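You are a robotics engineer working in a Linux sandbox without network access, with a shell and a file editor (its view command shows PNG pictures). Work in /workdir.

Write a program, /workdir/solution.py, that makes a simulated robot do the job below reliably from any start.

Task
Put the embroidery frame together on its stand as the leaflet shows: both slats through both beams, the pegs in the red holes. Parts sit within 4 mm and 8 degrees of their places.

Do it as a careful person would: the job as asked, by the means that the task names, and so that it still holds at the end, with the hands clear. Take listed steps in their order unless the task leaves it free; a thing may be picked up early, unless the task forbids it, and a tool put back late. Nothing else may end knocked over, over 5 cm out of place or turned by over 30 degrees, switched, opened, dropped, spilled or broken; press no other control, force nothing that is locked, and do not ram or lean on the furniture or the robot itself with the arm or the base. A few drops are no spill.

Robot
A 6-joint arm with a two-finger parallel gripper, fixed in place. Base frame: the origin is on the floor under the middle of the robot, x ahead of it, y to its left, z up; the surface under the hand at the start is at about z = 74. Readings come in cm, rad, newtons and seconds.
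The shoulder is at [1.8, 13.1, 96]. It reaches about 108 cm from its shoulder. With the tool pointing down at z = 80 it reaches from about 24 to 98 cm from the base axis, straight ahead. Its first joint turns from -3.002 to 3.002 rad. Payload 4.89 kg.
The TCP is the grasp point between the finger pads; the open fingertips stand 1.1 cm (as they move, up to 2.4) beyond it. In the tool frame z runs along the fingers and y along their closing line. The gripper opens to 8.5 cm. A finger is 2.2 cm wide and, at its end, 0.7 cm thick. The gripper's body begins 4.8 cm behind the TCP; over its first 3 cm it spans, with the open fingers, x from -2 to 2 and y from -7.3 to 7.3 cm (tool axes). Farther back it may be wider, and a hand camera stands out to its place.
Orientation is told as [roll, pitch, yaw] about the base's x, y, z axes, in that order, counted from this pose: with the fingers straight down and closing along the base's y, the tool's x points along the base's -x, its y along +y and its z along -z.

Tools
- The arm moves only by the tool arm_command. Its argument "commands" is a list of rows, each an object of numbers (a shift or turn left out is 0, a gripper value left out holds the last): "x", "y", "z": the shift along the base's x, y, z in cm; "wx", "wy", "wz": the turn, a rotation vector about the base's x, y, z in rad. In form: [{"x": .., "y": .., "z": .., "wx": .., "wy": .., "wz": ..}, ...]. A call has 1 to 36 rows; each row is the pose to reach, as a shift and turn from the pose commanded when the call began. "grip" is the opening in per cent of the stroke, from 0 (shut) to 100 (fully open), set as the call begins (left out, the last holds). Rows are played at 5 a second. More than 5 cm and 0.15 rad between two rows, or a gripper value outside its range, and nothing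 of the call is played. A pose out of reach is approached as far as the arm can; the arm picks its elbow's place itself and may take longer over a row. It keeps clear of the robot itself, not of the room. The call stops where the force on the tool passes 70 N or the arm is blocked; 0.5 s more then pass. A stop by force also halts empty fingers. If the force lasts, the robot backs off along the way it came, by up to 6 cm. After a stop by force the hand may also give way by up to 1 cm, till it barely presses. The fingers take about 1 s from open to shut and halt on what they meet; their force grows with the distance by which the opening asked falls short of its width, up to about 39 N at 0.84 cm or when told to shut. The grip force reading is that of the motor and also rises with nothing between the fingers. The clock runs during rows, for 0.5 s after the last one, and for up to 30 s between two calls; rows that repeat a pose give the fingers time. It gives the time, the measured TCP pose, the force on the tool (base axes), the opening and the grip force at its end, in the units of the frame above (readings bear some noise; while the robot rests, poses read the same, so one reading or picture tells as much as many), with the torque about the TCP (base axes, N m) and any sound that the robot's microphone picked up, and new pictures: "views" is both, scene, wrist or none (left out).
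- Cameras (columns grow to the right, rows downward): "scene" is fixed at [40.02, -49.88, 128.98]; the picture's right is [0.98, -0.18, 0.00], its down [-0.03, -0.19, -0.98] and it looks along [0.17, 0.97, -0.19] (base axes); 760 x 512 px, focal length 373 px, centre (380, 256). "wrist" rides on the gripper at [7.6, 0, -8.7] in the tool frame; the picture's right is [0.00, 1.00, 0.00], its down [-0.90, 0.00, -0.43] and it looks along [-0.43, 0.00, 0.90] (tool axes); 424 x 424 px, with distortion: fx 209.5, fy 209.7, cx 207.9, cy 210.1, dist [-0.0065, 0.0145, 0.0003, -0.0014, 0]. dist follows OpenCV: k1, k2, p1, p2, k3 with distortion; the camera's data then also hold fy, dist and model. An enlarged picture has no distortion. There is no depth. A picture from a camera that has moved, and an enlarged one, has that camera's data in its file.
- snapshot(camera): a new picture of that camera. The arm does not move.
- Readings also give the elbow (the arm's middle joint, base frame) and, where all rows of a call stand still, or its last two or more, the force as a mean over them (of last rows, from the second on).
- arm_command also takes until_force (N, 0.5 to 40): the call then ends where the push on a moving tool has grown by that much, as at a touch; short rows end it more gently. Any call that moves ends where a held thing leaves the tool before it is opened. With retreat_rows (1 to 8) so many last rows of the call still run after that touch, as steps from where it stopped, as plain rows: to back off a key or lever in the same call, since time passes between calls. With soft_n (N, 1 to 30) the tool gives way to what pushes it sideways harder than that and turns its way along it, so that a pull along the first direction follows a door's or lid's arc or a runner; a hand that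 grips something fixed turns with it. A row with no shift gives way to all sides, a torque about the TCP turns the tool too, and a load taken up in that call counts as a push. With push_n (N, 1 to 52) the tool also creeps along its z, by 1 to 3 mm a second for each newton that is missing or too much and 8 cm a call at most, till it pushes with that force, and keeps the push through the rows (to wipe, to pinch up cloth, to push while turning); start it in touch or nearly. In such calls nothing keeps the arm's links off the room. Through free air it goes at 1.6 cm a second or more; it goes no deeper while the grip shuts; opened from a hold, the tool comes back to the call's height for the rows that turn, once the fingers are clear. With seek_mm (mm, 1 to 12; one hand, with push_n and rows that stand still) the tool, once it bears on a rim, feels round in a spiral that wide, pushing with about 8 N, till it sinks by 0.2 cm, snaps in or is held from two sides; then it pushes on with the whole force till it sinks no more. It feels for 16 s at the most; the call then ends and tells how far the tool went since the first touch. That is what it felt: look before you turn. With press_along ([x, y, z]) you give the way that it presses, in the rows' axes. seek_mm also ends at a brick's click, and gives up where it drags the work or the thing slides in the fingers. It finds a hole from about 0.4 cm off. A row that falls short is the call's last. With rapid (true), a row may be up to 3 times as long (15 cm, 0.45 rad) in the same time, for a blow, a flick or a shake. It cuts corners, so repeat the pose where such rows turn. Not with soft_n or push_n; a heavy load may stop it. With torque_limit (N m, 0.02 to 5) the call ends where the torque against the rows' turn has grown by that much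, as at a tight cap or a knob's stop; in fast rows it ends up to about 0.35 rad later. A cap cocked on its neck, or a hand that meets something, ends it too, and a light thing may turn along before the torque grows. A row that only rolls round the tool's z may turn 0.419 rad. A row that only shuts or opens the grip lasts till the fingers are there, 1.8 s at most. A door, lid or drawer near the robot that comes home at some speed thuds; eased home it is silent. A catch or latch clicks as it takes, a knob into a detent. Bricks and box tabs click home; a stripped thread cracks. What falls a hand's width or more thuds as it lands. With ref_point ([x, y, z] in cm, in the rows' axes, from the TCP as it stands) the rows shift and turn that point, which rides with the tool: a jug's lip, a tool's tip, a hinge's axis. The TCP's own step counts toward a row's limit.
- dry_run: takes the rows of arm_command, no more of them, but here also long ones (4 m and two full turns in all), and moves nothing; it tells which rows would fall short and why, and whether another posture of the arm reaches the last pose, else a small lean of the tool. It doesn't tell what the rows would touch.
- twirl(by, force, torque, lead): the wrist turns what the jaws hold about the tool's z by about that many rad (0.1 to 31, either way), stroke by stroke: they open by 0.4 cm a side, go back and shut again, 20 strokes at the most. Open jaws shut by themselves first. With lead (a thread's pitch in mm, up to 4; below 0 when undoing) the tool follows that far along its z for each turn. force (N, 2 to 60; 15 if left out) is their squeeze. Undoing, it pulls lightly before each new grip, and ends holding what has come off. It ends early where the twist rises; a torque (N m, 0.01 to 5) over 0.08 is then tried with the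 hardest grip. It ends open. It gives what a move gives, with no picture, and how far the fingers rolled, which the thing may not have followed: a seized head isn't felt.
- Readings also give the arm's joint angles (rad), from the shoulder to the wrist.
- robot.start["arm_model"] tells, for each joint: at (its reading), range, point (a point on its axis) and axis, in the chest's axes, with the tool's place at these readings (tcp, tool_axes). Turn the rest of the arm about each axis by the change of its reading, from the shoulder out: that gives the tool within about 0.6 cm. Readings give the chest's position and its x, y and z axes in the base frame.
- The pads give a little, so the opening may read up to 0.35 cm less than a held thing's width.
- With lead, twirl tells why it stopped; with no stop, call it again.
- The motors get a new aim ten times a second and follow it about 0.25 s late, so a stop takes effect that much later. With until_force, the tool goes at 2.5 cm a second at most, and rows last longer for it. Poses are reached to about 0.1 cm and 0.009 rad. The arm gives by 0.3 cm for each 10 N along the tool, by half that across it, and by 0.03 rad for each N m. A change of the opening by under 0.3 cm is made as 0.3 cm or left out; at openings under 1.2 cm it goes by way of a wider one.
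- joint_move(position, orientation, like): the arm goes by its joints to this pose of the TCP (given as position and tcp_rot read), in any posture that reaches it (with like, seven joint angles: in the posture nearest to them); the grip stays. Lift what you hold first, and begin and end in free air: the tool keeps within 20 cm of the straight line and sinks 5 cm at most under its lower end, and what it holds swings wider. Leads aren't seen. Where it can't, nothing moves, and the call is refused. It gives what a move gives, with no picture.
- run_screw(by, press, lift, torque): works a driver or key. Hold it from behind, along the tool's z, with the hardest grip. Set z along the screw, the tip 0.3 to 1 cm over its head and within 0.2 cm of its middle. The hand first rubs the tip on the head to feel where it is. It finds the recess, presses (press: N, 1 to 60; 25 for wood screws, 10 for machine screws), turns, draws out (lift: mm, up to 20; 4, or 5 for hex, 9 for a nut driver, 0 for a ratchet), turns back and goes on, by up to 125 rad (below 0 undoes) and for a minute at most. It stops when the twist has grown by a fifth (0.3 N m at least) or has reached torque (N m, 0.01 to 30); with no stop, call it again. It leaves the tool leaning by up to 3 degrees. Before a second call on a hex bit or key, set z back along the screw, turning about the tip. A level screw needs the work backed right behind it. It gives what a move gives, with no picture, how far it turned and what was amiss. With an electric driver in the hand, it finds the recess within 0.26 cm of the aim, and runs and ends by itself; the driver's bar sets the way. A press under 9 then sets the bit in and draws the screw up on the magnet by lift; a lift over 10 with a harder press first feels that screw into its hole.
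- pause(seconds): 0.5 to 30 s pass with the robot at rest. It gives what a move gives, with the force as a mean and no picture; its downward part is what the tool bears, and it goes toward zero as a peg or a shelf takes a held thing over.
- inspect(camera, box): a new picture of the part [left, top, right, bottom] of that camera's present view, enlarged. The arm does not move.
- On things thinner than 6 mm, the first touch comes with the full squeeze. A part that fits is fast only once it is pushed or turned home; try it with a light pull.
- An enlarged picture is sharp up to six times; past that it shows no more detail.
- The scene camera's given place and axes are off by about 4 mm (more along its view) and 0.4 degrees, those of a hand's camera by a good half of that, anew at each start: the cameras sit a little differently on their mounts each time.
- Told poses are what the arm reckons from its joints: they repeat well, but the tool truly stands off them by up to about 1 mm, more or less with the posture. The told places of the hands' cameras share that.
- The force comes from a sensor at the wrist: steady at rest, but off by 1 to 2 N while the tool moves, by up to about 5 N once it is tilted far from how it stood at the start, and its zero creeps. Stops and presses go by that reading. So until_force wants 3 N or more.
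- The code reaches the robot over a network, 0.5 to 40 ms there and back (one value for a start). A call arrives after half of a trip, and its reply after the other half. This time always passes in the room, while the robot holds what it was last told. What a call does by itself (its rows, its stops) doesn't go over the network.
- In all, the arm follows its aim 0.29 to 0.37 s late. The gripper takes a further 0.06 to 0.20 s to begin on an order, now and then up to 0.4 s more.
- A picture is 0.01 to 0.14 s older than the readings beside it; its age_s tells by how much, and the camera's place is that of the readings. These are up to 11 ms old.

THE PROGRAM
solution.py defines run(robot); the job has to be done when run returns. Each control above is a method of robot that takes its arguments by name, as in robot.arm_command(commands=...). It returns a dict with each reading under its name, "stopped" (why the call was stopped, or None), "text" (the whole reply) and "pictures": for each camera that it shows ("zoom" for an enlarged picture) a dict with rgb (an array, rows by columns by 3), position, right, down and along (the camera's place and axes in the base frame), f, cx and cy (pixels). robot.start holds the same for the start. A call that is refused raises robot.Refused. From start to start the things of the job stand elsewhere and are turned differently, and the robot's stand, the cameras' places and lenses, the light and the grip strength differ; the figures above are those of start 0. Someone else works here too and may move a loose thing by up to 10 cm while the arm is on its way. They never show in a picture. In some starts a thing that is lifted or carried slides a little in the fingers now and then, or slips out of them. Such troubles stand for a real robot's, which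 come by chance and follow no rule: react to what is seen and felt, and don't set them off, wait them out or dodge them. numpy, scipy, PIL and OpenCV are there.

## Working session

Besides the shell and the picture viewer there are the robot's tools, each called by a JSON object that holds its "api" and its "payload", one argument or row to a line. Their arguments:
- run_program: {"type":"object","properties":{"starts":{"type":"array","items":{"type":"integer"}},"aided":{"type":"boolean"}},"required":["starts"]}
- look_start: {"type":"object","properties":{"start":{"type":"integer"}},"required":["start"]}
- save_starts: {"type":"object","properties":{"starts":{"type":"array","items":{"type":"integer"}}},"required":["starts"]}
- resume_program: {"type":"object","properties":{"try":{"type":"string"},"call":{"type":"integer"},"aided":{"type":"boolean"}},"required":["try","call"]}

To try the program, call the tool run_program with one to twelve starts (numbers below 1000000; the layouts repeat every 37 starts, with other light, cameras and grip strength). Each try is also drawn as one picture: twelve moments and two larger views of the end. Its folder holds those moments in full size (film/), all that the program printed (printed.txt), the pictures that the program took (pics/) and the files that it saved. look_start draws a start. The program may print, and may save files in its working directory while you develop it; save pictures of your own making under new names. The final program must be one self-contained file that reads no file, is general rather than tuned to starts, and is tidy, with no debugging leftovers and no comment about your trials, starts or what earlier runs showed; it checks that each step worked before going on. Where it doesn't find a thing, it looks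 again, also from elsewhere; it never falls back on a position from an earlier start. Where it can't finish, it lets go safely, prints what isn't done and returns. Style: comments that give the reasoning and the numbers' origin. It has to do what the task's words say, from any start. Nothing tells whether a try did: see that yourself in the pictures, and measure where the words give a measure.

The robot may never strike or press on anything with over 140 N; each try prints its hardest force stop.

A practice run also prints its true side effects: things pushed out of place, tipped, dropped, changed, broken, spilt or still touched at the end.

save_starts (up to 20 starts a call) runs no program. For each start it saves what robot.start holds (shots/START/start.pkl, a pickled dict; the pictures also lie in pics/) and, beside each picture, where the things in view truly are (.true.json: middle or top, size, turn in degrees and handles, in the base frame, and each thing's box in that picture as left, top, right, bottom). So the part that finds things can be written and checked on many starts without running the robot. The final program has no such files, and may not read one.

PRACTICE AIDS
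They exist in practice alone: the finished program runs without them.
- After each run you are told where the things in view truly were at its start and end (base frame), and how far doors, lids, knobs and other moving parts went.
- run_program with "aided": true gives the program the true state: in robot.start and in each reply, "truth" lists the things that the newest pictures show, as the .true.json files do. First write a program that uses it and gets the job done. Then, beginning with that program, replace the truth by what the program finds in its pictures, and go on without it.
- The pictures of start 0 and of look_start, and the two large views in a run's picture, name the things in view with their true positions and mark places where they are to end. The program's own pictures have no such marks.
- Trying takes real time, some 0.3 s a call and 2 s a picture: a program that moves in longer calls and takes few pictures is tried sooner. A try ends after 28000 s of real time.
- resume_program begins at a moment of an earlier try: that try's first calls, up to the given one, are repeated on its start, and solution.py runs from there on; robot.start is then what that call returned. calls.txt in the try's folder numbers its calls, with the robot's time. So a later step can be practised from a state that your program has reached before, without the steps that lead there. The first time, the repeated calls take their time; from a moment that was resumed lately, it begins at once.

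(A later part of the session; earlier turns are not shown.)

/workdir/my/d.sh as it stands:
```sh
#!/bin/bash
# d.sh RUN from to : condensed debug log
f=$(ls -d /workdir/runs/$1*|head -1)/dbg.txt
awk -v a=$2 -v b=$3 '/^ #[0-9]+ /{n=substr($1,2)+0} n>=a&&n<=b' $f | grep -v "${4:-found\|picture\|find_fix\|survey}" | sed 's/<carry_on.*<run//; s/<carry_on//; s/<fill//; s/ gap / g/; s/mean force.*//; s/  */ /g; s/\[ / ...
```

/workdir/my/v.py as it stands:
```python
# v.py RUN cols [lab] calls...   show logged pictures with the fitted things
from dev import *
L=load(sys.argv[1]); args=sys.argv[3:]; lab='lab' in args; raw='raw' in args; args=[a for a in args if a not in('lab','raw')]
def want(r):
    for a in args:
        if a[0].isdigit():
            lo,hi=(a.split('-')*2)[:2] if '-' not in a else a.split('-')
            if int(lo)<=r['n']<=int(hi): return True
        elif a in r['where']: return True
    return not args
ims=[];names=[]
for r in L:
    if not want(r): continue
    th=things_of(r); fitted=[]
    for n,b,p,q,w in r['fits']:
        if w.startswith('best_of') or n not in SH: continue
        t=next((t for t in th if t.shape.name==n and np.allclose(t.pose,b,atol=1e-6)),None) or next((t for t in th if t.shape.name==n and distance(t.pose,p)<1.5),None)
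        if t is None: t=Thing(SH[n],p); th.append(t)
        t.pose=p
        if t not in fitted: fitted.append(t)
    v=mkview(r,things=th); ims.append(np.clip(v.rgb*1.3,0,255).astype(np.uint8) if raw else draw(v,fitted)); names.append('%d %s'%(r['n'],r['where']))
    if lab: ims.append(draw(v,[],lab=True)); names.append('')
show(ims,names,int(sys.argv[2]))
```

{"api": "run_program", "payload": {
  "starts": [71,72,73,74,75,77,78,79,80,81,82,83]
}}

```text
start 71: the program ran to its end; ended at 895 s after 372 calls; force stops 0; side effects: none; picture: runs/025_start71/film.png
truly, at the start (base frame, cm): frame stand middle [57.0, 56.8, 76.6], turned -44.0 degrees; frame beam middle [43.2, 66.3, 75.6], turned 136.0 degrees; frame beam middle [42.0, 77.8, 75.6], turned -56.0 degrees; frame slat middle [76.5, 30.1, 76.3], turned -64.0 degrees; frame slat middle [83.7, 33.6, 76.3], turned -64.0 degrees; frame peg middle [20.8, 75.5, 74.7], turned -133.0 degrees; frame peg middle [28.2, 64.5, 74.7], turned -124.0 degrees
truly, at the end (base frame, cm): frame stand middle [57.0, 56.8, 76.6], turned -44.0 degrees; frame beam middle [50.9, 62.7, 79.6], turned 135.0 degrees; frame beam middle [63.0, 50.8, 79.6], turned 136.0 degrees; frame slat middle [62.6, 62.4, 79.5], turned -44.0 degrees; frame slat middle [51.4, 51.0, 79.5], turned 136.0 degrees; frame peg middle [47.0, 55.4, 80.6], turned -148.0 degrees; frame peg middle [66.9, 58.1, 80.6], turned 46.0 degrees; frame peg middle [58.1, 66.8, 80.6], turned -124.0 degrees; frame peg middle [55.8, 46.7, 80.6], turned 46.0 degrees; slat rest middle [80.1, 31.8, 74.9], turned -64.0 degrees; frame leaflet middle [85.7, 82.4, 87.3], turned -41.0 degrees
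#35 Looking again, for the beam was dropped on purpose.
#67 Looking again, for the beam was dropped on purpose.
#114 Looking again, for the slat was dropped on purpose.
#145 Looking again, for the slat was dropped on purpose.
#174 Looking again, for the slat was dropped on purpose.
#372 The frame is put together.

start 72: the program ran to its end; ended at 817 s after 320 calls; force stops 0; side effects: none; picture: runs/025_start72/film.png
truly, at the start (base frame, cm): frame stand middle [62.4, 48.3, 76.6], turned 137.0 degrees; frame beam middle [58.2, 68.6, 75.6], turned 131.0 degrees; frame beam middle [45.0, 69.6, 75.6], turned 127.0 degrees; frame slat middle [79.0, 19.0, 76.3], turned -56.0 degrees; frame slat middle [85.6, 23.5, 76.3], turned -56.0 degrees; frame peg middle [26.9, 68.1, 74.7], turned 20.0 degrees; frame peg middle [69.1, 81.9, 74.7], turned 158.0 degrees; frame peg middle [55.0, 89.6, 74.7], turned 108.0 degrees; frame peg middle [44.5, 56.7, 74.7], turned -168.0 degrees; slat rest middle [82.3, 21.2, 74.9], turned -56.0 degrees
truly, at the end (base frame, cm): frame stand middle [62.4, 48.2, 76.6], turned 137.0 degrees; frame beam middle [68.6, 42.4, 79.6], turned -43.0 degrees; frame beam middle [56.3, 54.0, 79.6], turned -43.0 degrees; frame slat middle [57.0, 42.4, 79.5], turned 137.0 degrees; frame slat middle [67.9, 54.1, 79.5], turned -43.0 degrees; frame peg middle [61.5, 38.1, 80.6], turned 46.0 degrees; frame peg middle [52.5, 46.6, 80.6], turned -146.0 degrees; frame peg middle [63.4, 58.3, 80.6], turned 87.0 degrees; frame peg middle [72.4, 49.8, 80.6], turned 36.0 degrees; slat rest middle [82.3, 21.2, 74.9], turned -56.0 degrees; frame leaflet middle [95.4, 68.5, 87.3], turned -48.0 degrees
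#36 Looking again, for the beam was dropped on purpose.
#86 Looking again, for the peg was dropped on purpose.
#282 Looking again, for the peg was dropped on purpose.
#320 The frame is put together.

start 73: the program ran to its end; ended at 1697 s after 696 calls; force stops 0; side effects: none; picture: runs/025_start73/film.png
truly, at the start (base frame, cm): frame stand middle [44.4, 42.2, 76.6], turned -45.0 degrees; frame beam middle [35.7, 57.5, 75.6], turned 130.0 degrees; frame beam middle [40.6, 79.8, 75.6], turned -46.0 degrees; frame slat middle [68.2, 25.5, 76.3], turned -53.0 degrees; frame slat middle [74.6, 30.4, 76.3], turned -53.0 degrees; frame peg middle [25.7, 88.7, 74.7], turned -33.0 degrees; frame peg middle [6.5, 68.7, 74.7], turned 167.0 degrees; frame peg middle [24.6, 44.5, 74.7], turned -4.0 degrees; frame peg middle [20.6, 62.1, 74.7], turned -12.0 degrees; slat rest middle [71.4, 28.0, 74.9], turned -53.0 degrees
truly, at the end (base frame, cm): frame stand middle [44.4, 42.2, 76.6], turned -45.0 degrees; frame beam middle [50.4, 36.2, 79.6], turned -45.0 degrees; frame beam middle [38.4, 48.3, 79.6], turned -45.0 degrees; frame slat middle [50.1, 47.9, 79.5], turned 135.0 degrees; frame slat middle [38.8, 36.6, 79.5], turned 134.0 degrees; frame peg middle [45.8, 52.3, 80.6], turned 154.0 degrees; frame peg middle [43.1, 32.1, 80.6], turned 44.0 degrees; frame peg middle [34.4, 41.0, 80.6], turned 71.0 degrees; frame peg middle [54.5, 43.4, 80.6], turned 32.0 degrees; slat rest middle [71.4, 28.0, 74.9], turned -53.0 degrees; frame leaflet middle [70.4, 70.7, 87.3], turned -30.0 degrees
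#41 Looking again, for the beam was dropped on purpose.
#112 Looking again, for the beam does not go into its cradle.
#164 Looking again, for the beam was dropped on purpose.
#192 Looking again, for the beam slipped out of the fingers.
#224 Looking again, for the beam was dropped on purpose.
#255 Looking again, for the beam was dropped on purpose.
#286 Looking again, for the beam was dropped on purpose.
#394 Looking again, for the peg slipped out of the fingers.
#515 Looking again, for the peg slipped out of the fingers.
#657 Looking again, for the peg slipped out of the fingers.
#696 The frame is put together.

start 74: the program ran to its end; ended at 1005 s after 393 calls; force stops 0; side effects: none; picture: runs/025_start74/film.png
truly, at the start (base frame, cm): frame stand middle [61.0, 47.5, 76.6], turned -47.0 degrees; frame beam middle [47.1, 59.8, 75.6], turned -45.0 degrees; frame beam middle [22.3, 63.6, 75.6], turned -125.0 degrees; frame slat middle [78.5, 24.5, 76.3], turned -62.0 degrees; frame slat middle [85.6, 28.2, 76.3], turned -62.0 degrees; frame peg middle [34.2, 53.2, 74.7], turned -46.0 degrees; frame peg middle [51.1, 58.6, 74.7], turned 133.0 degrees; slat rest middle [82.1, 26.3, 74.9], turned -62.0 degrees
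truly, at the end (base frame, cm): frame stand middle [61.1, 47.5, 76.6], turned -47.0 degrees; frame beam middle [55.3, 53.7, 79.6], turned -47.0 degrees; frame beam middle [66.9, 41.3, 79.6], turned 132.0 degrees; frame slat middle [55.2, 42.1, 79.5], turned 133.0 degrees; frame slat middle [66.9, 52.9, 79.5], turned -47.0 degrees; frame peg middle [59.5, 37.5, 80.6], turned 34.0 degrees; frame peg middle [71.2, 48.4, 80.6], turned 32.0 degrees; frame peg middle [51.0, 46.6, 80.6], turned -110.0 degrees; frame peg middle [62.8, 57.4, 80.6], turned 7.0 degrees; slat rest middle [82.1, 26.3, 74.9], turned -62.0 degrees; frame leaflet middle [90.6, 67.1, 87.3], turned -54.0 degrees
#47 Looking again, for the beam was dropped on purpose.
#224 Looking again, for the peg was dropped on purpose.
#287 Looking again, for the peg was dropped on purpose.
#336 Looking again, for the peg was dropped on purpose.
#393 The frame is put together.

start 75: the program ran to its end; ended at 1214 s after 560 calls; force stops 0; side effects: none; picture: runs/025_start75/film.png
truly, at the start (base frame, cm): frame stand middle [47.1, 42.8, 76.6], turned -44.0 degrees; frame beam middle [46.0, 69.9, 75.6], turned -69.0 degrees; frame beam middle [12.6, 61.0, 75.6], turned 52.0 degrees; frame slat middle [69.1, 22.5, 76.3], turned -69.0 degrees; frame slat middle [76.6, 25.3, 76.3], turned -69.0 degrees; frame peg middle [25.0, 76.0, 74.7], turned -68.0 degrees; frame peg middle [24.1, 48.2, 74.7], turned -121.0 degrees; frame peg middle [33.1, 58.8, 74.7], turned 157.0 degrees; peg block middle [24.5, 69.7, 75.0], turned -45.0 degrees
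truly, at the end (base frame, cm): frame stand middle [47.1, 42.8, 76.6], turned -44.0 degrees; frame beam middle [40.9, 48.7, 79.6], turned 136.0 degrees; frame beam middle [53.5, 36.9, 79.9], turned -44.0 degrees; frame slat middle [54.8, 24.8, 77.7], turned 138.0 degrees; frame slat middle [76.6, 25.3, 76.3], turned -69.0 degrees; frame peg middle [41.1, 81.5, 74.7], turned 9.0 degrees; frame peg middle [25.6, 56.0, 74.7], turned 15.0 degrees; frame peg middle [33.1, 58.8, 74.7], turned 157.0 degrees; peg block middle [24.5, 69.7, 75.0], turned -45.0 degrees
#67 Looking again, for the beam was dropped on purpose.
#104 Looking again, for the beam was dropped on purpose.
#138 Looking again, for the beam was dropped on purpose.
#194 Looking again, for the slat was dropped on purpose.
#214 Looking again, for a beam does not sit in its place.
#263 Looking again, for the beam was dropped on purpose.
#333 Looking again, for a beam does not sit in its place.
#377 Looking again, for a beam does not sit in its place.
#428 Looking again, for a beam does not sit in its place.
#472 Looking again, for a beam does not sit in its place.
#516 Looking again, for a beam does not sit in its place.
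#560 Looking again, for a beam does not sit in its place.
#560 Not done; still to be fitted: beam, slat, slat, peg, peg, peg, peg.

start 77: the program ran to its end; ended at 1638 s after 757 calls; force stops 0; side effects: none; picture: runs/025_start77/film.png
truly, at the start (base frame, cm): frame stand middle [57.5, 33.1, 76.6], turned -46.0 degrees; frame beam middle [38.8, 48.4, 75.6], turned -47.0 degrees; frame beam middle [36.7, 56.6, 75.6], turned -38.0 degrees; frame slat middle [70.3, 5.5, 76.3], turned -59.0 degrees; frame slat middle [77.1, 9.7, 76.3], turned -59.0 degrees; frame peg middle [66.8, 66.0, 74.7], turned 144.0 degrees; frame peg middle [56.3, 59.4, 74.7], turned -122.0 degrees; frame peg middle [25.5, 66.2, 74.7], turned 124.0 degrees; frame peg middle [43.3, 43.1, 74.7], turned -50.0 degrees; peg block middle [31.5, 62.6, 75.0], turned -45.0 degrees
truly, at the end (base frame, cm): frame stand middle [57.6, 33.1, 76.6], turned -45.0 degrees; frame beam middle [63.7, 27.0, 79.8], turned 135.0 degrees; frame beam middle [51.6, 39.2, 79.6], turned 135.0 degrees; frame slat middle [64.5, 15.3, 78.0], turned 136.0 degrees; frame slat middle [77.1, 9.7, 76.3], turned -59.0 degrees; frame peg middle [66.8, 66.0, 74.7], turned 144.0 degrees; frame peg middle [56.3, 59.4, 74.7], turned -122.0 degrees; frame peg middle [25.5, 66.2, 74.7], turned 124.0 degrees; frame peg middle [41.2, 47.9, 74.7], turned -96.0 degrees; peg block middle [31.5, 62.6, 75.0], turned -45.0 degrees
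#64 Looking again, for the beam was dropped on purpose.
#114 Looking again, for the slat was dropped on purpose.
#134 Looking again, for a beam does not sit in its place.
#218 Looking again, for a beam does not sit in its place.
#298 Looking again, for a beam does not sit in its place.
#357 Looking again, for the beam was dropped on purpose.
#419 Looking again, for the beam was dropped on purpose.
#501 Looking again, for a beam does not sit in its place.
#569 Looking again, for a beam does not sit in its place.
#637 Looking again, for a beam does not sit in its place.
#685 Looking again, for the beam was dropped on purpose.
#757 Looking again, for a beam does not sit in its place.
#757 Not done; still to be fitted: beam, slat, slat, peg, peg, peg, peg.

start 78: the program ran to its end; ended at 1238 s after 572 calls; force stops 0; side effects: none; picture: runs/025_start78/film.png
truly, at the start (base frame, cm): frame stand middle [59.1, 44.9, 76.6], turned 143.0 degrees; frame beam middle [48.7, 78.1, 75.6], turned 46.0 degrees; frame beam middle [38.8, 64.7, 75.6], turned -46.0 degrees; frame slat middle [82.7, 20.6, 76.3], turned -52.0 degrees; frame slat middle [88.9, 25.5, 76.3], turned -52.0 degrees; frame peg middle [23.5, 75.2, 74.7], turned 123.0 degrees; frame peg middle [18.2, 62.4, 74.7], turned 140.0 degrees; frame peg middle [42.4, 55.3, 74.7], turned 4.0 degrees; frame peg middle [37.2, 69.2, 74.7], turned -34.0 degrees; peg block middle [31.5, 69.7, 75.0], turned -45.0 degrees
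truly, at the end (base frame, cm): frame stand middle [59.1, 44.9, 76.6], turned 143.0 degrees; frame beam middle [52.4, 50.0, 79.6], turned -37.0 degrees; frame beam middle [66.0, 39.9, 79.6], turned 144.0 degrees; frame slat middle [54.4, 38.5, 79.5], turned 143.0 degrees; frame slat middle [44.9, 67.1, 77.8], turned -40.0 degrees; frame peg middle [23.5, 75.2, 74.7], turned 123.0 degrees; frame peg middle [18.2, 62.4, 74.7], turned 140.0 degrees; frame peg middle [42.4, 55.3, 74.7], turned 4.0 degrees; frame peg middle [37.2, 69.2, 74.7], turned -34.0 degrees; peg block middle [31.5, 69.7, 75.0], turned -45.0 degrees; frame leaflet middle [76.5, 74.4, 87.3], turned -38.0 degrees
#79 Looking again, for the slat was dropped on purpose.
#145 Looking again, for the slat was dropped on purpose.
#191 Looking again, for the slat was dropped on purpose.
#234 Looking again, for the slat is caught in the frame.
#262 Looking again, for the fingers did not close on the slat.
#293 Looking again, for the slat is caught in the frame.
#343 Looking again, for the slat is caught in the frame.
#395 Looking again, for the slat is caught in the frame.
#425 Looking again, for the slat is caught in the frame.
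#475 Looking again, for the slat is caught in the frame.
#519 Looking again, for the slat is caught in the frame.
#569 Looking again, for the slat is caught in the frame.
#572 Not done; still to be fitted: slat, peg, peg, peg, peg.

start 79: the program ran to its end; ended at 990 s after 415 calls; force stops 0; side effects: none; picture: runs/025_start79/film.png
truly, at the start (base frame, cm): frame stand middle [58.1, 55.0, 76.6], turned -41.0 degrees; frame beam middle [43.2, 66.5, 75.6], turned -46.0 degrees; frame beam middle [40.4, 71.4, 75.6], turned -43.0 degrees; frame slat middle [77.0, 21.9, 76.3], turned -42.0 degrees; frame slat middle [82.3, 27.8, 76.3], turned -42.0 degrees; frame peg middle [21.7, 79.3, 74.7], turned 136.0 degrees; frame peg middle [56.9, 77.2, 74.7], turned -70.0 degrees; frame peg middle [35.4, 76.2, 74.7], turned 17.0 degrees; slat rest middle [79.6, 24.9, 74.9], turned -42.0 degrees
truly, at the end (base frame, cm): frame stand middle [58.2, 54.9, 76.6], turned -42.0 degrees; frame beam middle [51.9, 60.7, 79.6], turned -42.0 degrees; frame beam middle [64.6, 49.3, 79.6], turned 138.0 degrees; frame slat middle [53.1, 48.9, 79.5], turned 138.0 degrees; frame slat middle [63.6, 60.9, 79.5], turned 138.0 degrees; frame peg middle [48.6, 53.1, 80.6], turned -115.0 degrees; frame peg middle [68.3, 56.8, 80.6], turned -143.0 degrees; frame peg middle [59.1, 65.1, 80.6], turned -136.0 degrees; frame peg middle [57.7, 44.9, 80.6], turned 39.0 degrees; slat rest middle [79.6, 24.9, 74.9], turned -42.0 degrees; frame leaflet middle [89.8, 78.3, 87.3], turned -39.0 degrees
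#58 Looking again, for the beam was dropped on purpose.
#103 Looking again, for the slat was dropped on purpose.
#130 Looking again, for the slat was dropped on purpose.
#167 Looking again, for the slat was dropped on purpose.
#213 Looking again, for the slat was dropped on purpose.
#415 The frame is put together.

start 80: the program ran to its end; ended at 841 s after 322 calls; force stops 0; side effects: none; picture: runs/025_start80/film.png
truly, at the start (base frame, cm): frame stand middle [51.2, 35.0, 76.6], turned -45.0 degrees; frame beam middle [40.0, 52.8, 75.6], turned -45.0 degrees; frame beam middle [40.0, 66.2, 75.6], turned -44.0 degrees; frame slat middle [69.6, 9.7, 76.3], turned -56.0 degrees; frame slat middle [76.3, 14.1, 76.3], turned -56.0 degrees; frame peg middle [57.9, 58.2, 74.7], turned 170.0 degrees; frame peg middle [23.9, 76.4, 74.7], turned 51.0 degrees; frame peg middle [14.3, 56.0, 74.7], turned 53.0 degrees; frame peg middle [43.6, 49.3, 74.7], turned -78.0 degrees; peg block middle [28.0, 66.2, 75.0], turned -45.0 degrees
truly, at the end (base frame, cm): frame stand middle [51.2, 35.0, 76.6], turned -45.0 degrees; frame beam middle [45.3, 41.1, 79.6], turned -45.0 degrees; frame beam middle [57.3, 29.1, 79.6], turned 135.0 degrees; frame slat middle [45.7, 29.4, 79.5], turned 135.0 degrees; frame slat middle [57.0, 40.7, 79.5], turned 135.0 degrees; frame peg middle [52.7, 45.1, 80.6], turned -143.0 degrees; frame peg middle [50.0, 25.1, 80.6], turned 43.0 degrees; frame peg middle [41.3, 33.9, 80.6], turned -134.0 degrees; frame peg middle [61.4, 36.3, 80.6], turned -3.0 degrees; frame leaflet middle [80.5, 57.4, 87.3], turned -42.0 degrees; slat rest middle [72.9, 11.9, 74.9], turned -56.0 degrees
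#81 Looking again, for the slat was dropped on purpose.
#273 Looking again, for the peg was dropped on purpose.
#322 The frame is put together.

start 81: the program ran to its end; ended at 1091 s after 473 calls; force stops 0; side effects: none; picture: runs/025_start81/film.png
truly, at the start (base frame, cm): frame stand middle [67.6, 51.9, 76.6], turned -42.0 degrees; frame beam middle [50.6, 63.4, 75.6], turned -45.0 degrees; frame beam middle [54.0, 78.0, 75.6], turned -41.0 degrees; frame slat middle [91.2, 34.3, 76.3], turned -70.0 degrees; frame slat middle [98.7, 37.1, 76.3], turned -70.0 degrees; frame peg middle [37.4, 61.7, 74.7], turned -127.0 degrees; frame peg middle [26.3, 68.5, 74.7], turned -122.0 degrees; frame peg middle [62.4, 72.9, 74.7], turned -172.0 degrees; frame peg middle [50.5, 56.7, 74.7], turned 149.0 degrees; peg block middle [38.6, 76.8, 75.0], turned -45.0 degrees
truly, at the end (base frame, cm): frame stand middle [67.5, 51.9, 76.6], turned -42.0 degrees; frame beam middle [73.8, 46.2, 79.6], turned 138.0 degrees; frame beam middle [61.3, 57.6, 79.6], turned -42.0 degrees; frame slat middle [62.3, 45.9, 79.5], turned 137.0 degrees; frame slat middle [72.9, 57.8, 79.5], turned -43.0 degrees; frame peg middle [66.8, 41.7, 80.6], turned 46.0 degrees; frame peg middle [57.8, 50.1, 80.6], turned -132.0 degrees; frame peg middle [68.4, 62.0, 80.6], turned -150.0 degrees; frame peg middle [77.5, 53.6, 80.6], turned 53.0 degrees; slat rest middle [95.0, 35.7, 74.9], turned -70.0 degrees; frame leaflet middle [90.4, 73.3, 87.3], turned -46.0 degrees
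#58 Looking again, for the beam was dropped on purpose.
#143 Looking again, for the slat was dropped on purpose.
#173 Looking again, for the slat was dropped on purpose.
#246 Looking again, for the peg was dropped on purpose.
#473 The frame is put together.

start 82: the program ran to its end; ended at 771 s after 299 calls; force stops 0; side effects: none; picture: runs/025_start82/film.png
truly, at the start (base frame, cm): frame stand middle [48.4, 41.2, 76.6], turned -44.0 degrees; frame beam middle [31.2, 55.1, 75.6], turned 138.0 degrees; frame beam middle [30.5, 62.3, 75.6], turned -45.0 degrees; frame slat middle [60.1, 11.5, 76.3], turned -45.0 degrees; frame slat middle [65.8, 17.1, 76.3], turned -45.0 degrees; frame peg middle [27.4, 65.9, 74.7], turned -19.0 degrees; frame peg middle [26.5, 79.6, 74.7], turned 161.0 degrees; frame peg middle [9.1, 60.6, 74.7], turned -99.0 degrees; frame peg middle [21.6, 60.1, 74.7], turned -16.0 degrees; peg block middle [24.5, 69.7, 75.0], turned -45.0 degrees
truly, at the end (base frame, cm): frame stand middle [48.4, 41.2, 76.6], turned -44.0 degrees; frame beam middle [54.5, 35.3, 79.6], turned -44.0 degrees; frame beam middle [42.3, 47.1, 79.6], turned -44.0 degrees; frame slat middle [54.0, 47.0, 79.5], turned 136.0 degrees; frame slat middle [42.9, 35.4, 79.5], turned 136.0 degrees; frame peg middle [38.4, 39.8, 80.6], turned -133.0 degrees; frame peg middle [49.5, 51.2, 80.6], turned -119.0 degrees; frame peg middle [47.4, 31.2, 80.6], turned 46.0 degrees; frame peg middle [58.5, 42.7, 80.6], turned 29.0 degrees; frame leaflet middle [79.6, 59.5, 87.3], turned -28.0 degrees; slat rest middle [62.9, 14.3, 74.9], turned -45.0 degrees
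#68 Looking again, for the beam was dropped on purpose.
#261 Looking again, for the peg was dropped on purpose.
#299 The frame is put together.

start 83: the program ran to its end; ended at 1456 s after 692 calls; force stops 0; side effects: none; picture: runs/025_start83/film.png
truly, at the start (base frame, cm): frame stand middle [57.2, 51.4, 76.6], turned 148.0 degrees; frame beam middle [37.8, 60.4, 75.6], turned -51.0 degrees; frame beam middle [37.5, 69.4, 75.6], turned -45.0 degrees; frame slat middle [70.4, 20.7, 76.3], turned -66.0 degrees; frame slat middle [77.7, 23.9, 76.3], turned -66.0 degrees; frame peg middle [40.7, 80.4, 74.7], turned -13.0 degrees; frame peg middle [39.4, 88.6, 74.7], turned -9.0 degrees; frame peg middle [52.9, 78.3, 74.7], turned 85.0 degrees; frame peg middle [27.2, 57.0, 74.7], turned -149.0 degrees
truly, at the end (base frame, cm): frame stand middle [57.2, 51.4, 76.6], turned 148.0 degrees; frame beam middle [23.8, 82.2, 75.7], turned -47.0 degrees; frame beam middle [64.4, 47.0, 79.6], turned 148.0 degrees; frame slat middle [37.1, 79.1, 76.9], turned 131.0 degrees; frame peg middle [40.7, 80.4, 74.7], turned -13.0 degrees; frame peg middle [39.4, 88.6, 74.7], turned -9.0 degrees; frame peg middle [27.1, 57.1, 74.7], turned -150.0 degrees; peg block middle [31.5, 76.8, 75.0], turned -45.0 degrees
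#56 Looking again, for the beam slipped out of the fingers.
#107 Looking again, for the slat was dropped on purpose.
#160 Looking again, for the slat was dropped on purpose.
#180 Looking again, for a beam does not sit in its place.
#258 Looking again, for the beam does not go into its cradle.
#327 Looking again, for the beam does not go into its cradle.
#364 Looking again, for the beam was dropped on purpose.
#423 Looking again, for a beam does not sit in its place.
#465 Looking again, for the beam slipped out of the fingers.
#529 Looking again, for the beam was dropped on purpose.
#615 Looking again, for the beam does not go into its cradle.
#684 Looking again, for the beam does not go into its cradle.
#692 Not done; still to be fitted: beam, slat, slat, peg, peg, peg, peg.
```

```bash
cd /workdir; my/d.sh 025_start77 106 220 'picture\|find_fix\|travel<look\|survey\|stand\|found' 200 | cut -c1-170 | head -90
```

```text
 #106 t280 bring<thread_slat<advance r13 [78.61, 0.32, 81.1] g2.59 F[0.2, 0.2, -0.9] 
 fit measure slat q1.00 [69.96 9.11 79.56] y134.87 t[0.19 -0.22] moved [0. 0 0.04] [-0.08 -0.1 0.02]
 #108 t282 bring<enter_slot<thread_slat r2 [78.61, 0.32, 81.11] g2.59 F[-0.1, 0.1, -0.7] 
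 #109 t283 bring<enter_slot<thread_slat r2 [78.68, 0.25, 81.08] g2.59 F[0.1, 0.2, -0.4] 
 #110 t286 bring<enter_slot<thread_slat r12 [76.97, 2.05, 81.17] g2.59 F[-0.5, -0.6, -0.5] 
 fit measure slat q1.00 [68.29 10.81 79.67] y134.97 t[0.38 0.27] moved [0 0 0.05] [-0.03 -0.25 -0.01]
 #112 t290 bring<enter_slot<thread_slat r13 [72.68, 6.28, 81.12] g2.59 F[0.1, -0.4, -0.5] 
== GREMLIN drops slat [64.02 15.06 79.63] y134.86 t[0.44 0.27]
 #113 t291 bring<enter_slot<thread_slat r2 [72.69, 6.28, 81.12] g4.56 F[-0.2, -0.7, -0.1] 
 #114 t293 bring<enter_slot<thread_slat r2 [72.68, 6.27, 81.12] g0.00 F[-0.1, -0.7, -0.1] 
>>>> Looking again, for the slat was dropped on purpose.
 #115 t294 let_go r2 [72.68, 6.27, 81.12] g4.15 F[-0.2, -0.6, -0.3] 
 #116 t297 rise<let_go r10 [72.68, 6.27, 85.62] g4.15 F[-0.7, -0.7, -1.1] 
 fit study leaflet q0.67 [86.53 46.79 74. ] y-40.32 t[0 0] moved [0.12 -0.03 0 ] [0. 0 -0.25]
 fit study slat rest q0.55 [73.59 7.5 74. ] y121.20 t[0. 0] moved [0.1 0.07 0 ] [0. 0 0.12]
 fit study peg block q0.97 [31.7 62.48 74. ] y44.89 t[0. 0] moved [-0.1 0.02 0 ] [0 0 -0.19]
 fit study leaflet q0.67 [86.53 46.79 74. ] y-40.32 t[0 0] moved [0.01 0 0. ] [0. 0 0.01]
 fit study slat rest q0.55 [73.59 7.5 74. ] y121.21 t[0. 0] moved [0 0 0] [0. 0 0]
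 fit study peg block q0.97 [31.7 62.48 74. ] y44.88 t[0 0] moved [0. 0 0] [0 0 0.]
 fit sits_in beam q0.93 [63.61 26.83 79.84] y44.57 t[0.11 9.57] moved [0.07 -0.23 0.29] [9.57 -0.11 0 ]
 fit sits_in beam q0.89 [51.56 39.01 79.57] y44.60 t[0.25 -1.18] moved [0.03 0.01 0.02] [-1.18 -0.25 0.02]
 fit sits_in beam q0.89 [51.54 39.03 79.55] y44.70 t[0 0] moved [0. 0.03 0 ] [0 0 0.12]
 fit sits_in beam q0.93 [63.61 26.83 79.84] y44.57 t[0.01 9.53] moved [0.08 -0.18 0.29] [9.53 0 0.04]
 fit sits_in beam q0.90 [51.58 39.02 79.6 ] y44.63 t[0.11 -0.19] moved [0.04 0.06 0.05] [-0.19 -0.12 0.1 ]
 fit sits_in beam q0.89 [51.57 39.03 79.55] y44.65 t[0 0] moved [0. 0.01 0 ] [0 0 0.12]
>>>> Looking again, for a beam does not sit in its place.
 fit study slat rest q0.63 [73.6 7.4 74. ] y121.16 t[0. 0] moved [-0.09 0.05 0 ] [0 0 -0.05]
 fit study leaflet q0.69 [86.5 46.78 74. ] y-40.43 t[0 0] moved [-0.01 -0.03 0 ] [0 0 -0.11]
 fit study peg block q0.97 [31.66 62.42 74. ] y44.98 t[0 0] moved [-0.07 -0.02 0 ] [0 0 0.09]
 fit study leaflet q0.68 [87.15 46.19 74. ] y-40.73 t[0. 0] moved [0. 0 0] [0. 0 0]
 fit study slat rest q0.63 [73.6 7.4 74. ] y121.16 t[0. 0] moved [0. 0 0] [0 0 0.01]
 fit study peg block q0.97 [31.66 62.42 74. ] y44.98 t[0 0] moved [0. 0 0] [0 0 0.]
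 fit sits_in beam q0.94 [63.63 26.85 79.87] y44.57 t[0.36 9.41] moved [0.06 -0.24 0.32] [9.41 -0.35 0.04]
 fit sits_in beam q0.89 [51.59 39.02 79.58] y44.52 t[0.42 -1.14] moved [0.02 -0.02 0.03] [-1.14 -0.42 -0.04]
 fit sits_in beam q0.90 [51.58 39.05 79.55] y44.69 t[0 0] moved [0.01 0.03 0 ] [0 0 0.13]
 fit look_closely slat q0.01 [65.28 16.39 74.4 ] y-50.98 t[0 0] moved [0. -0.09 0 ] [0. 0 1.28]
 fit look_closely slat q0.00 [65.28 16.39 74.4 ] y-50.98 t[0 0] moved [0. 0 0] [0. 0 0.01]
 fit look_closely slat q0.02 [64.9 16.09 74.4 ] y-53.01 t[0 0] moved [-0.01 -0.48 0 ] [0. 0 -2.04]
 fit look_closely slat q0.01 [64.9 16.09 74.4 ] y-53.01 t[0 0] moved [0. 0 0.] [0 0 0.01]
 fit look_closely beam q0.00 [64.95 26.87 75.55] y44.53 t[0. 0] moved [0. 0 0.] [0. 0 0]
 fit look_closely beam q0.04 [64.95 26.87 75.55] y44.55 t[0. 0] moved [0 0 0] [0 0 0.02]
 fit look_closely beam q0.00 [64.95 26.87 75.55] y44.55 t[0. 0] moved [0. 0 0.] [0. 0 0]
 fit look_closely beam q0.00 [64.95 26.87 75.55] y44.55 t[0. 0] moved [0. 0 0.] [0. 0 0.]
 fit look_closely beam q0.87 [63.61 26.85 79.76] y44.50 t[-0.14 10.1 ] moved [0.02 0.02 -0.01] [2.13 -0.16 -0.03]
 fit look_closely beam q0.87 [63.65 26.87 79.89] y44.50 t[-0.17 9.18] moved [0.04 0.01 0.13] [-0.92 0.03 0 ]
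== take beam at [63.65 26.87 79.89] y44.50 t[-0.17 9.18] cost 0.0 along 0.0 fingers [0. 0 -1.] g4.6 goal [63.42 26.98 79.55] y44.56 t[0 0]
 #181 t437 travel<take<advance r30 [63.94, 26.69, 86.32] g8.52 F[-0.8, -0.7, 0.5] 
 fit measure beam q0.90 [63.61 26.77 79.89] y44.36 t[-0.2 9.18] moved [-0.1 -0.04 0 ] [0. 0 -0.15]
 #183 t439 take<advance r10 [63.92, 26.58, 81.99] g4.63 F[-0.3, -0.8, -0.3] 
 fit measure beam q0.95 [63.62 26.76 79.89] y44.34 t[-0.2 9.18] moved [0. -0.02 0 ] [0 0 -0.02]
 #185 t441 close_on<take<advance r2 [63.9, 26.6, 82.0] g3.00 F[-1.7, -0.2, 1.3] 
 in hand off [-0.08 -0.04 -0.01] [-0.22 -0.08 0.09]
 #186 t445 rise<travel<lay_beam r14 [63.89, 26.56, 88.43] g3.00 F[-0.3, -1.2, -2.8] 
 #187 t446 travel<lay_beam<advance r3 [63.49, 27.09, 88.23] g3.00 F[0.5, -0.2, -1.9] 
 #188 t448 bring<lay_beam<advance r8 [63.45, 27.07, 85.16] g3.00 F[0.2, 0.3, -2.3] 
 fit measure beam q0.97 [63.44 26.98 82.88] y44.72 t[0.73 0 ] moved [0.02 -0.03 -0.14] [-0.3 -0.88 -0.03]
 #190 t450 bring<lay_beam<advance r4 [63.44, 27.03, 84.06] g3.00 F[-0.6, -0.1, -1.2] 
 #191 t453 bring<lay_beam<advance r10 [63.42, 26.99, 83.13] g3.00 F[0.5, -0.9, -0.2] 
 #192 t454 lay_beam<advance r9 [63.63, 27.23, 83.06] g3.00 F[-0.4, 0.3, -2.0] row 6: TOUCH
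 #193 t457 lay_beam<advance r8 [63.5, 27.08, 82.49] g3.00 F[2.7, -1.4, -2.0] 
 #194 t458 bring<lay_beam<advance r12 [63.54, 27.06, 82.33] g3.00 F[0.7, -0.9, -2.1] row 4: TOUCH
 #195 t460 lay_beam<advance r4 [63.5, 27.06, 83.86] g3.00 F[-0.3, -0.1, -2.1] 
 #196 t461 bring<lay_beam<advance r5 [63.42, 27.14, 85.4] g3.00 F[0.0, -0.1, -1.8] 
 fit measure beam q0.97 [63.37 27.04 83.1 ] y44.50 t[1.42 0.37] moved [0 -0.01 -0.02] [-0.09 -1.56 -0.15]
 #198 t463 bring<lay_beam<advance r4 [63.23, 27.16, 84.15] g3.00 F[-0.2, 0.1, -1.3] 
 #199 t466 bring<lay_beam<advance r10 [63.26, 27.17, 83.12] g3.00 F[-0.2, -0.3, -0.2] 
 #200 t467 lay_beam<advance r9 [63.45, 27.46, 83.07] g3.00 F[-1.2, -1.8, -1.3] row 6: TOUCH
 #201 t469 lay_beam<advance r8 [63.4, 27.42, 82.99] g3.00 F[0.7, -0.4, 0.8] row 6: TOUCH
 #202 t470 bring<lay_beam<advance r17 [63.39, 27.41, 82.98] g3.00 F[0.9, 0.3, 0.3] row 4: TOUCH
 #203 t472 lay_beam<advance r4 [63.39, 27.42, 84.42] g3.00 F[-0.1, -0.3, -2.0] 
 #204 t473 bring<lay_beam<advance r3 [63.56, 27.12, 85.32] g3.00 F[-0.2, 0.3, -2.0] 
 fit measure beam q0.94 [63.51 26.97 83.05] y44.48 t[2.38 -0.21] moved [0.01 0 0.02] [-0.01 -1.87 -0.05]
 #206 t475 bring<lay_beam<advance r4 [63.56, 27.03, 84.05] g3.00 F[-0.1, 0.0, -1.9] 
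 #207 t478 bring<lay_beam<advance r10 [63.59, 27.02, 83.04] g3.00 F[0.5, -0.5, -1.3] 
 #208 t479 lay_beam<advance r9 [63.84, 27.23, 83.08] g3.00 F[-1.0, -0.9, -1.9] row 6: TOUCH
 #209 t482 lay_beam<advance r8 [63.71, 27.07, 82.42] g3.00 F[-1.0, -1.0, -1.8] 
 #210 t484 bring<lay_beam<advance r12 [63.7, 27.08, 81.85] g3.00 F[-0.4, 0.0, -1.6] row 8: TOUCH
 #211 t485 release<advance r2 [63.71, 27.08, 81.86] g4.03 F[-0.8, 0.1, 0.5] 
 fit sits_in beam q0.93 [63.68 26.92 79.87] y44.66 t[0.35 9.53] moved [0.08 -0.26 0.32] [9.53 -0.35 -0.03]
 fit sits_in beam q0.88 [51.59 39.05 79.61] y44.66 t[0.38 -1.1 ] moved [0.02 -0.03 0.06] [-1.1 -0.38 -0.06]
 fit sits_in beam q0.88 [51.56 39.08 79.55] y44.81 t[0 0] moved [0.01 0.04 0 ] [0 0 0.1]
 fit sits_in beam q0.92 [63.69 26.92 79.84] y44.67 t[0.1 9.42] moved [0.11 -0.2 0.29] [9.42 -0.1 0.04]
 fit sits_in beam q0.90 [51.61 39.07 79.62] y44.76 t[0.14 -0.25] moved [0.05 0.04 0.07] [-0.25 -0.14 0.12]
 fit sits_in beam q0.90 [51.59 39.08 79.55] y44.77 t[0 0] moved [-0.01 0.02 0 ] [0 0 0.13]
>>>> Looking again, for a beam does not sit in its place.
```

```bash
cd /workdir/my && grep "picture" ../runs/025_start77/dbg.txt | awk '{n=substr($1,2)+0} n>128 && n<175 {print $1,$3}' | tr '\n' ' '; python v.py 025_start77 3 raw 130 132 134 2>&1 | tail -3
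```

```text
#130 look<check_frame<carry_on #132 look<check_frame<carry_on #134 look<check_frame<carry_on #136 survey<carry_on<run #138 survey<carry_on<run #140 survey<carry_on<run #142 survey<carry_on<run #144 survey<carry_on<run #146 survey<carry_on<run #148 look<check_frame<carry_on #150 look<check_frame<carry_on #152 look<scan<look_closely #154 look<look_closely<advance #156 look<look_closely<advance #158 look<scan<look_closely #160 look<look_closely<advance #162 look<look_closely<advance #164 look<scan<look_closely #166 look<look_closely<advance #168 look<look_closely<advance #170 look<scan<look_closely #172 look<look_closely<advance #174 look<look_closely<advance 
```

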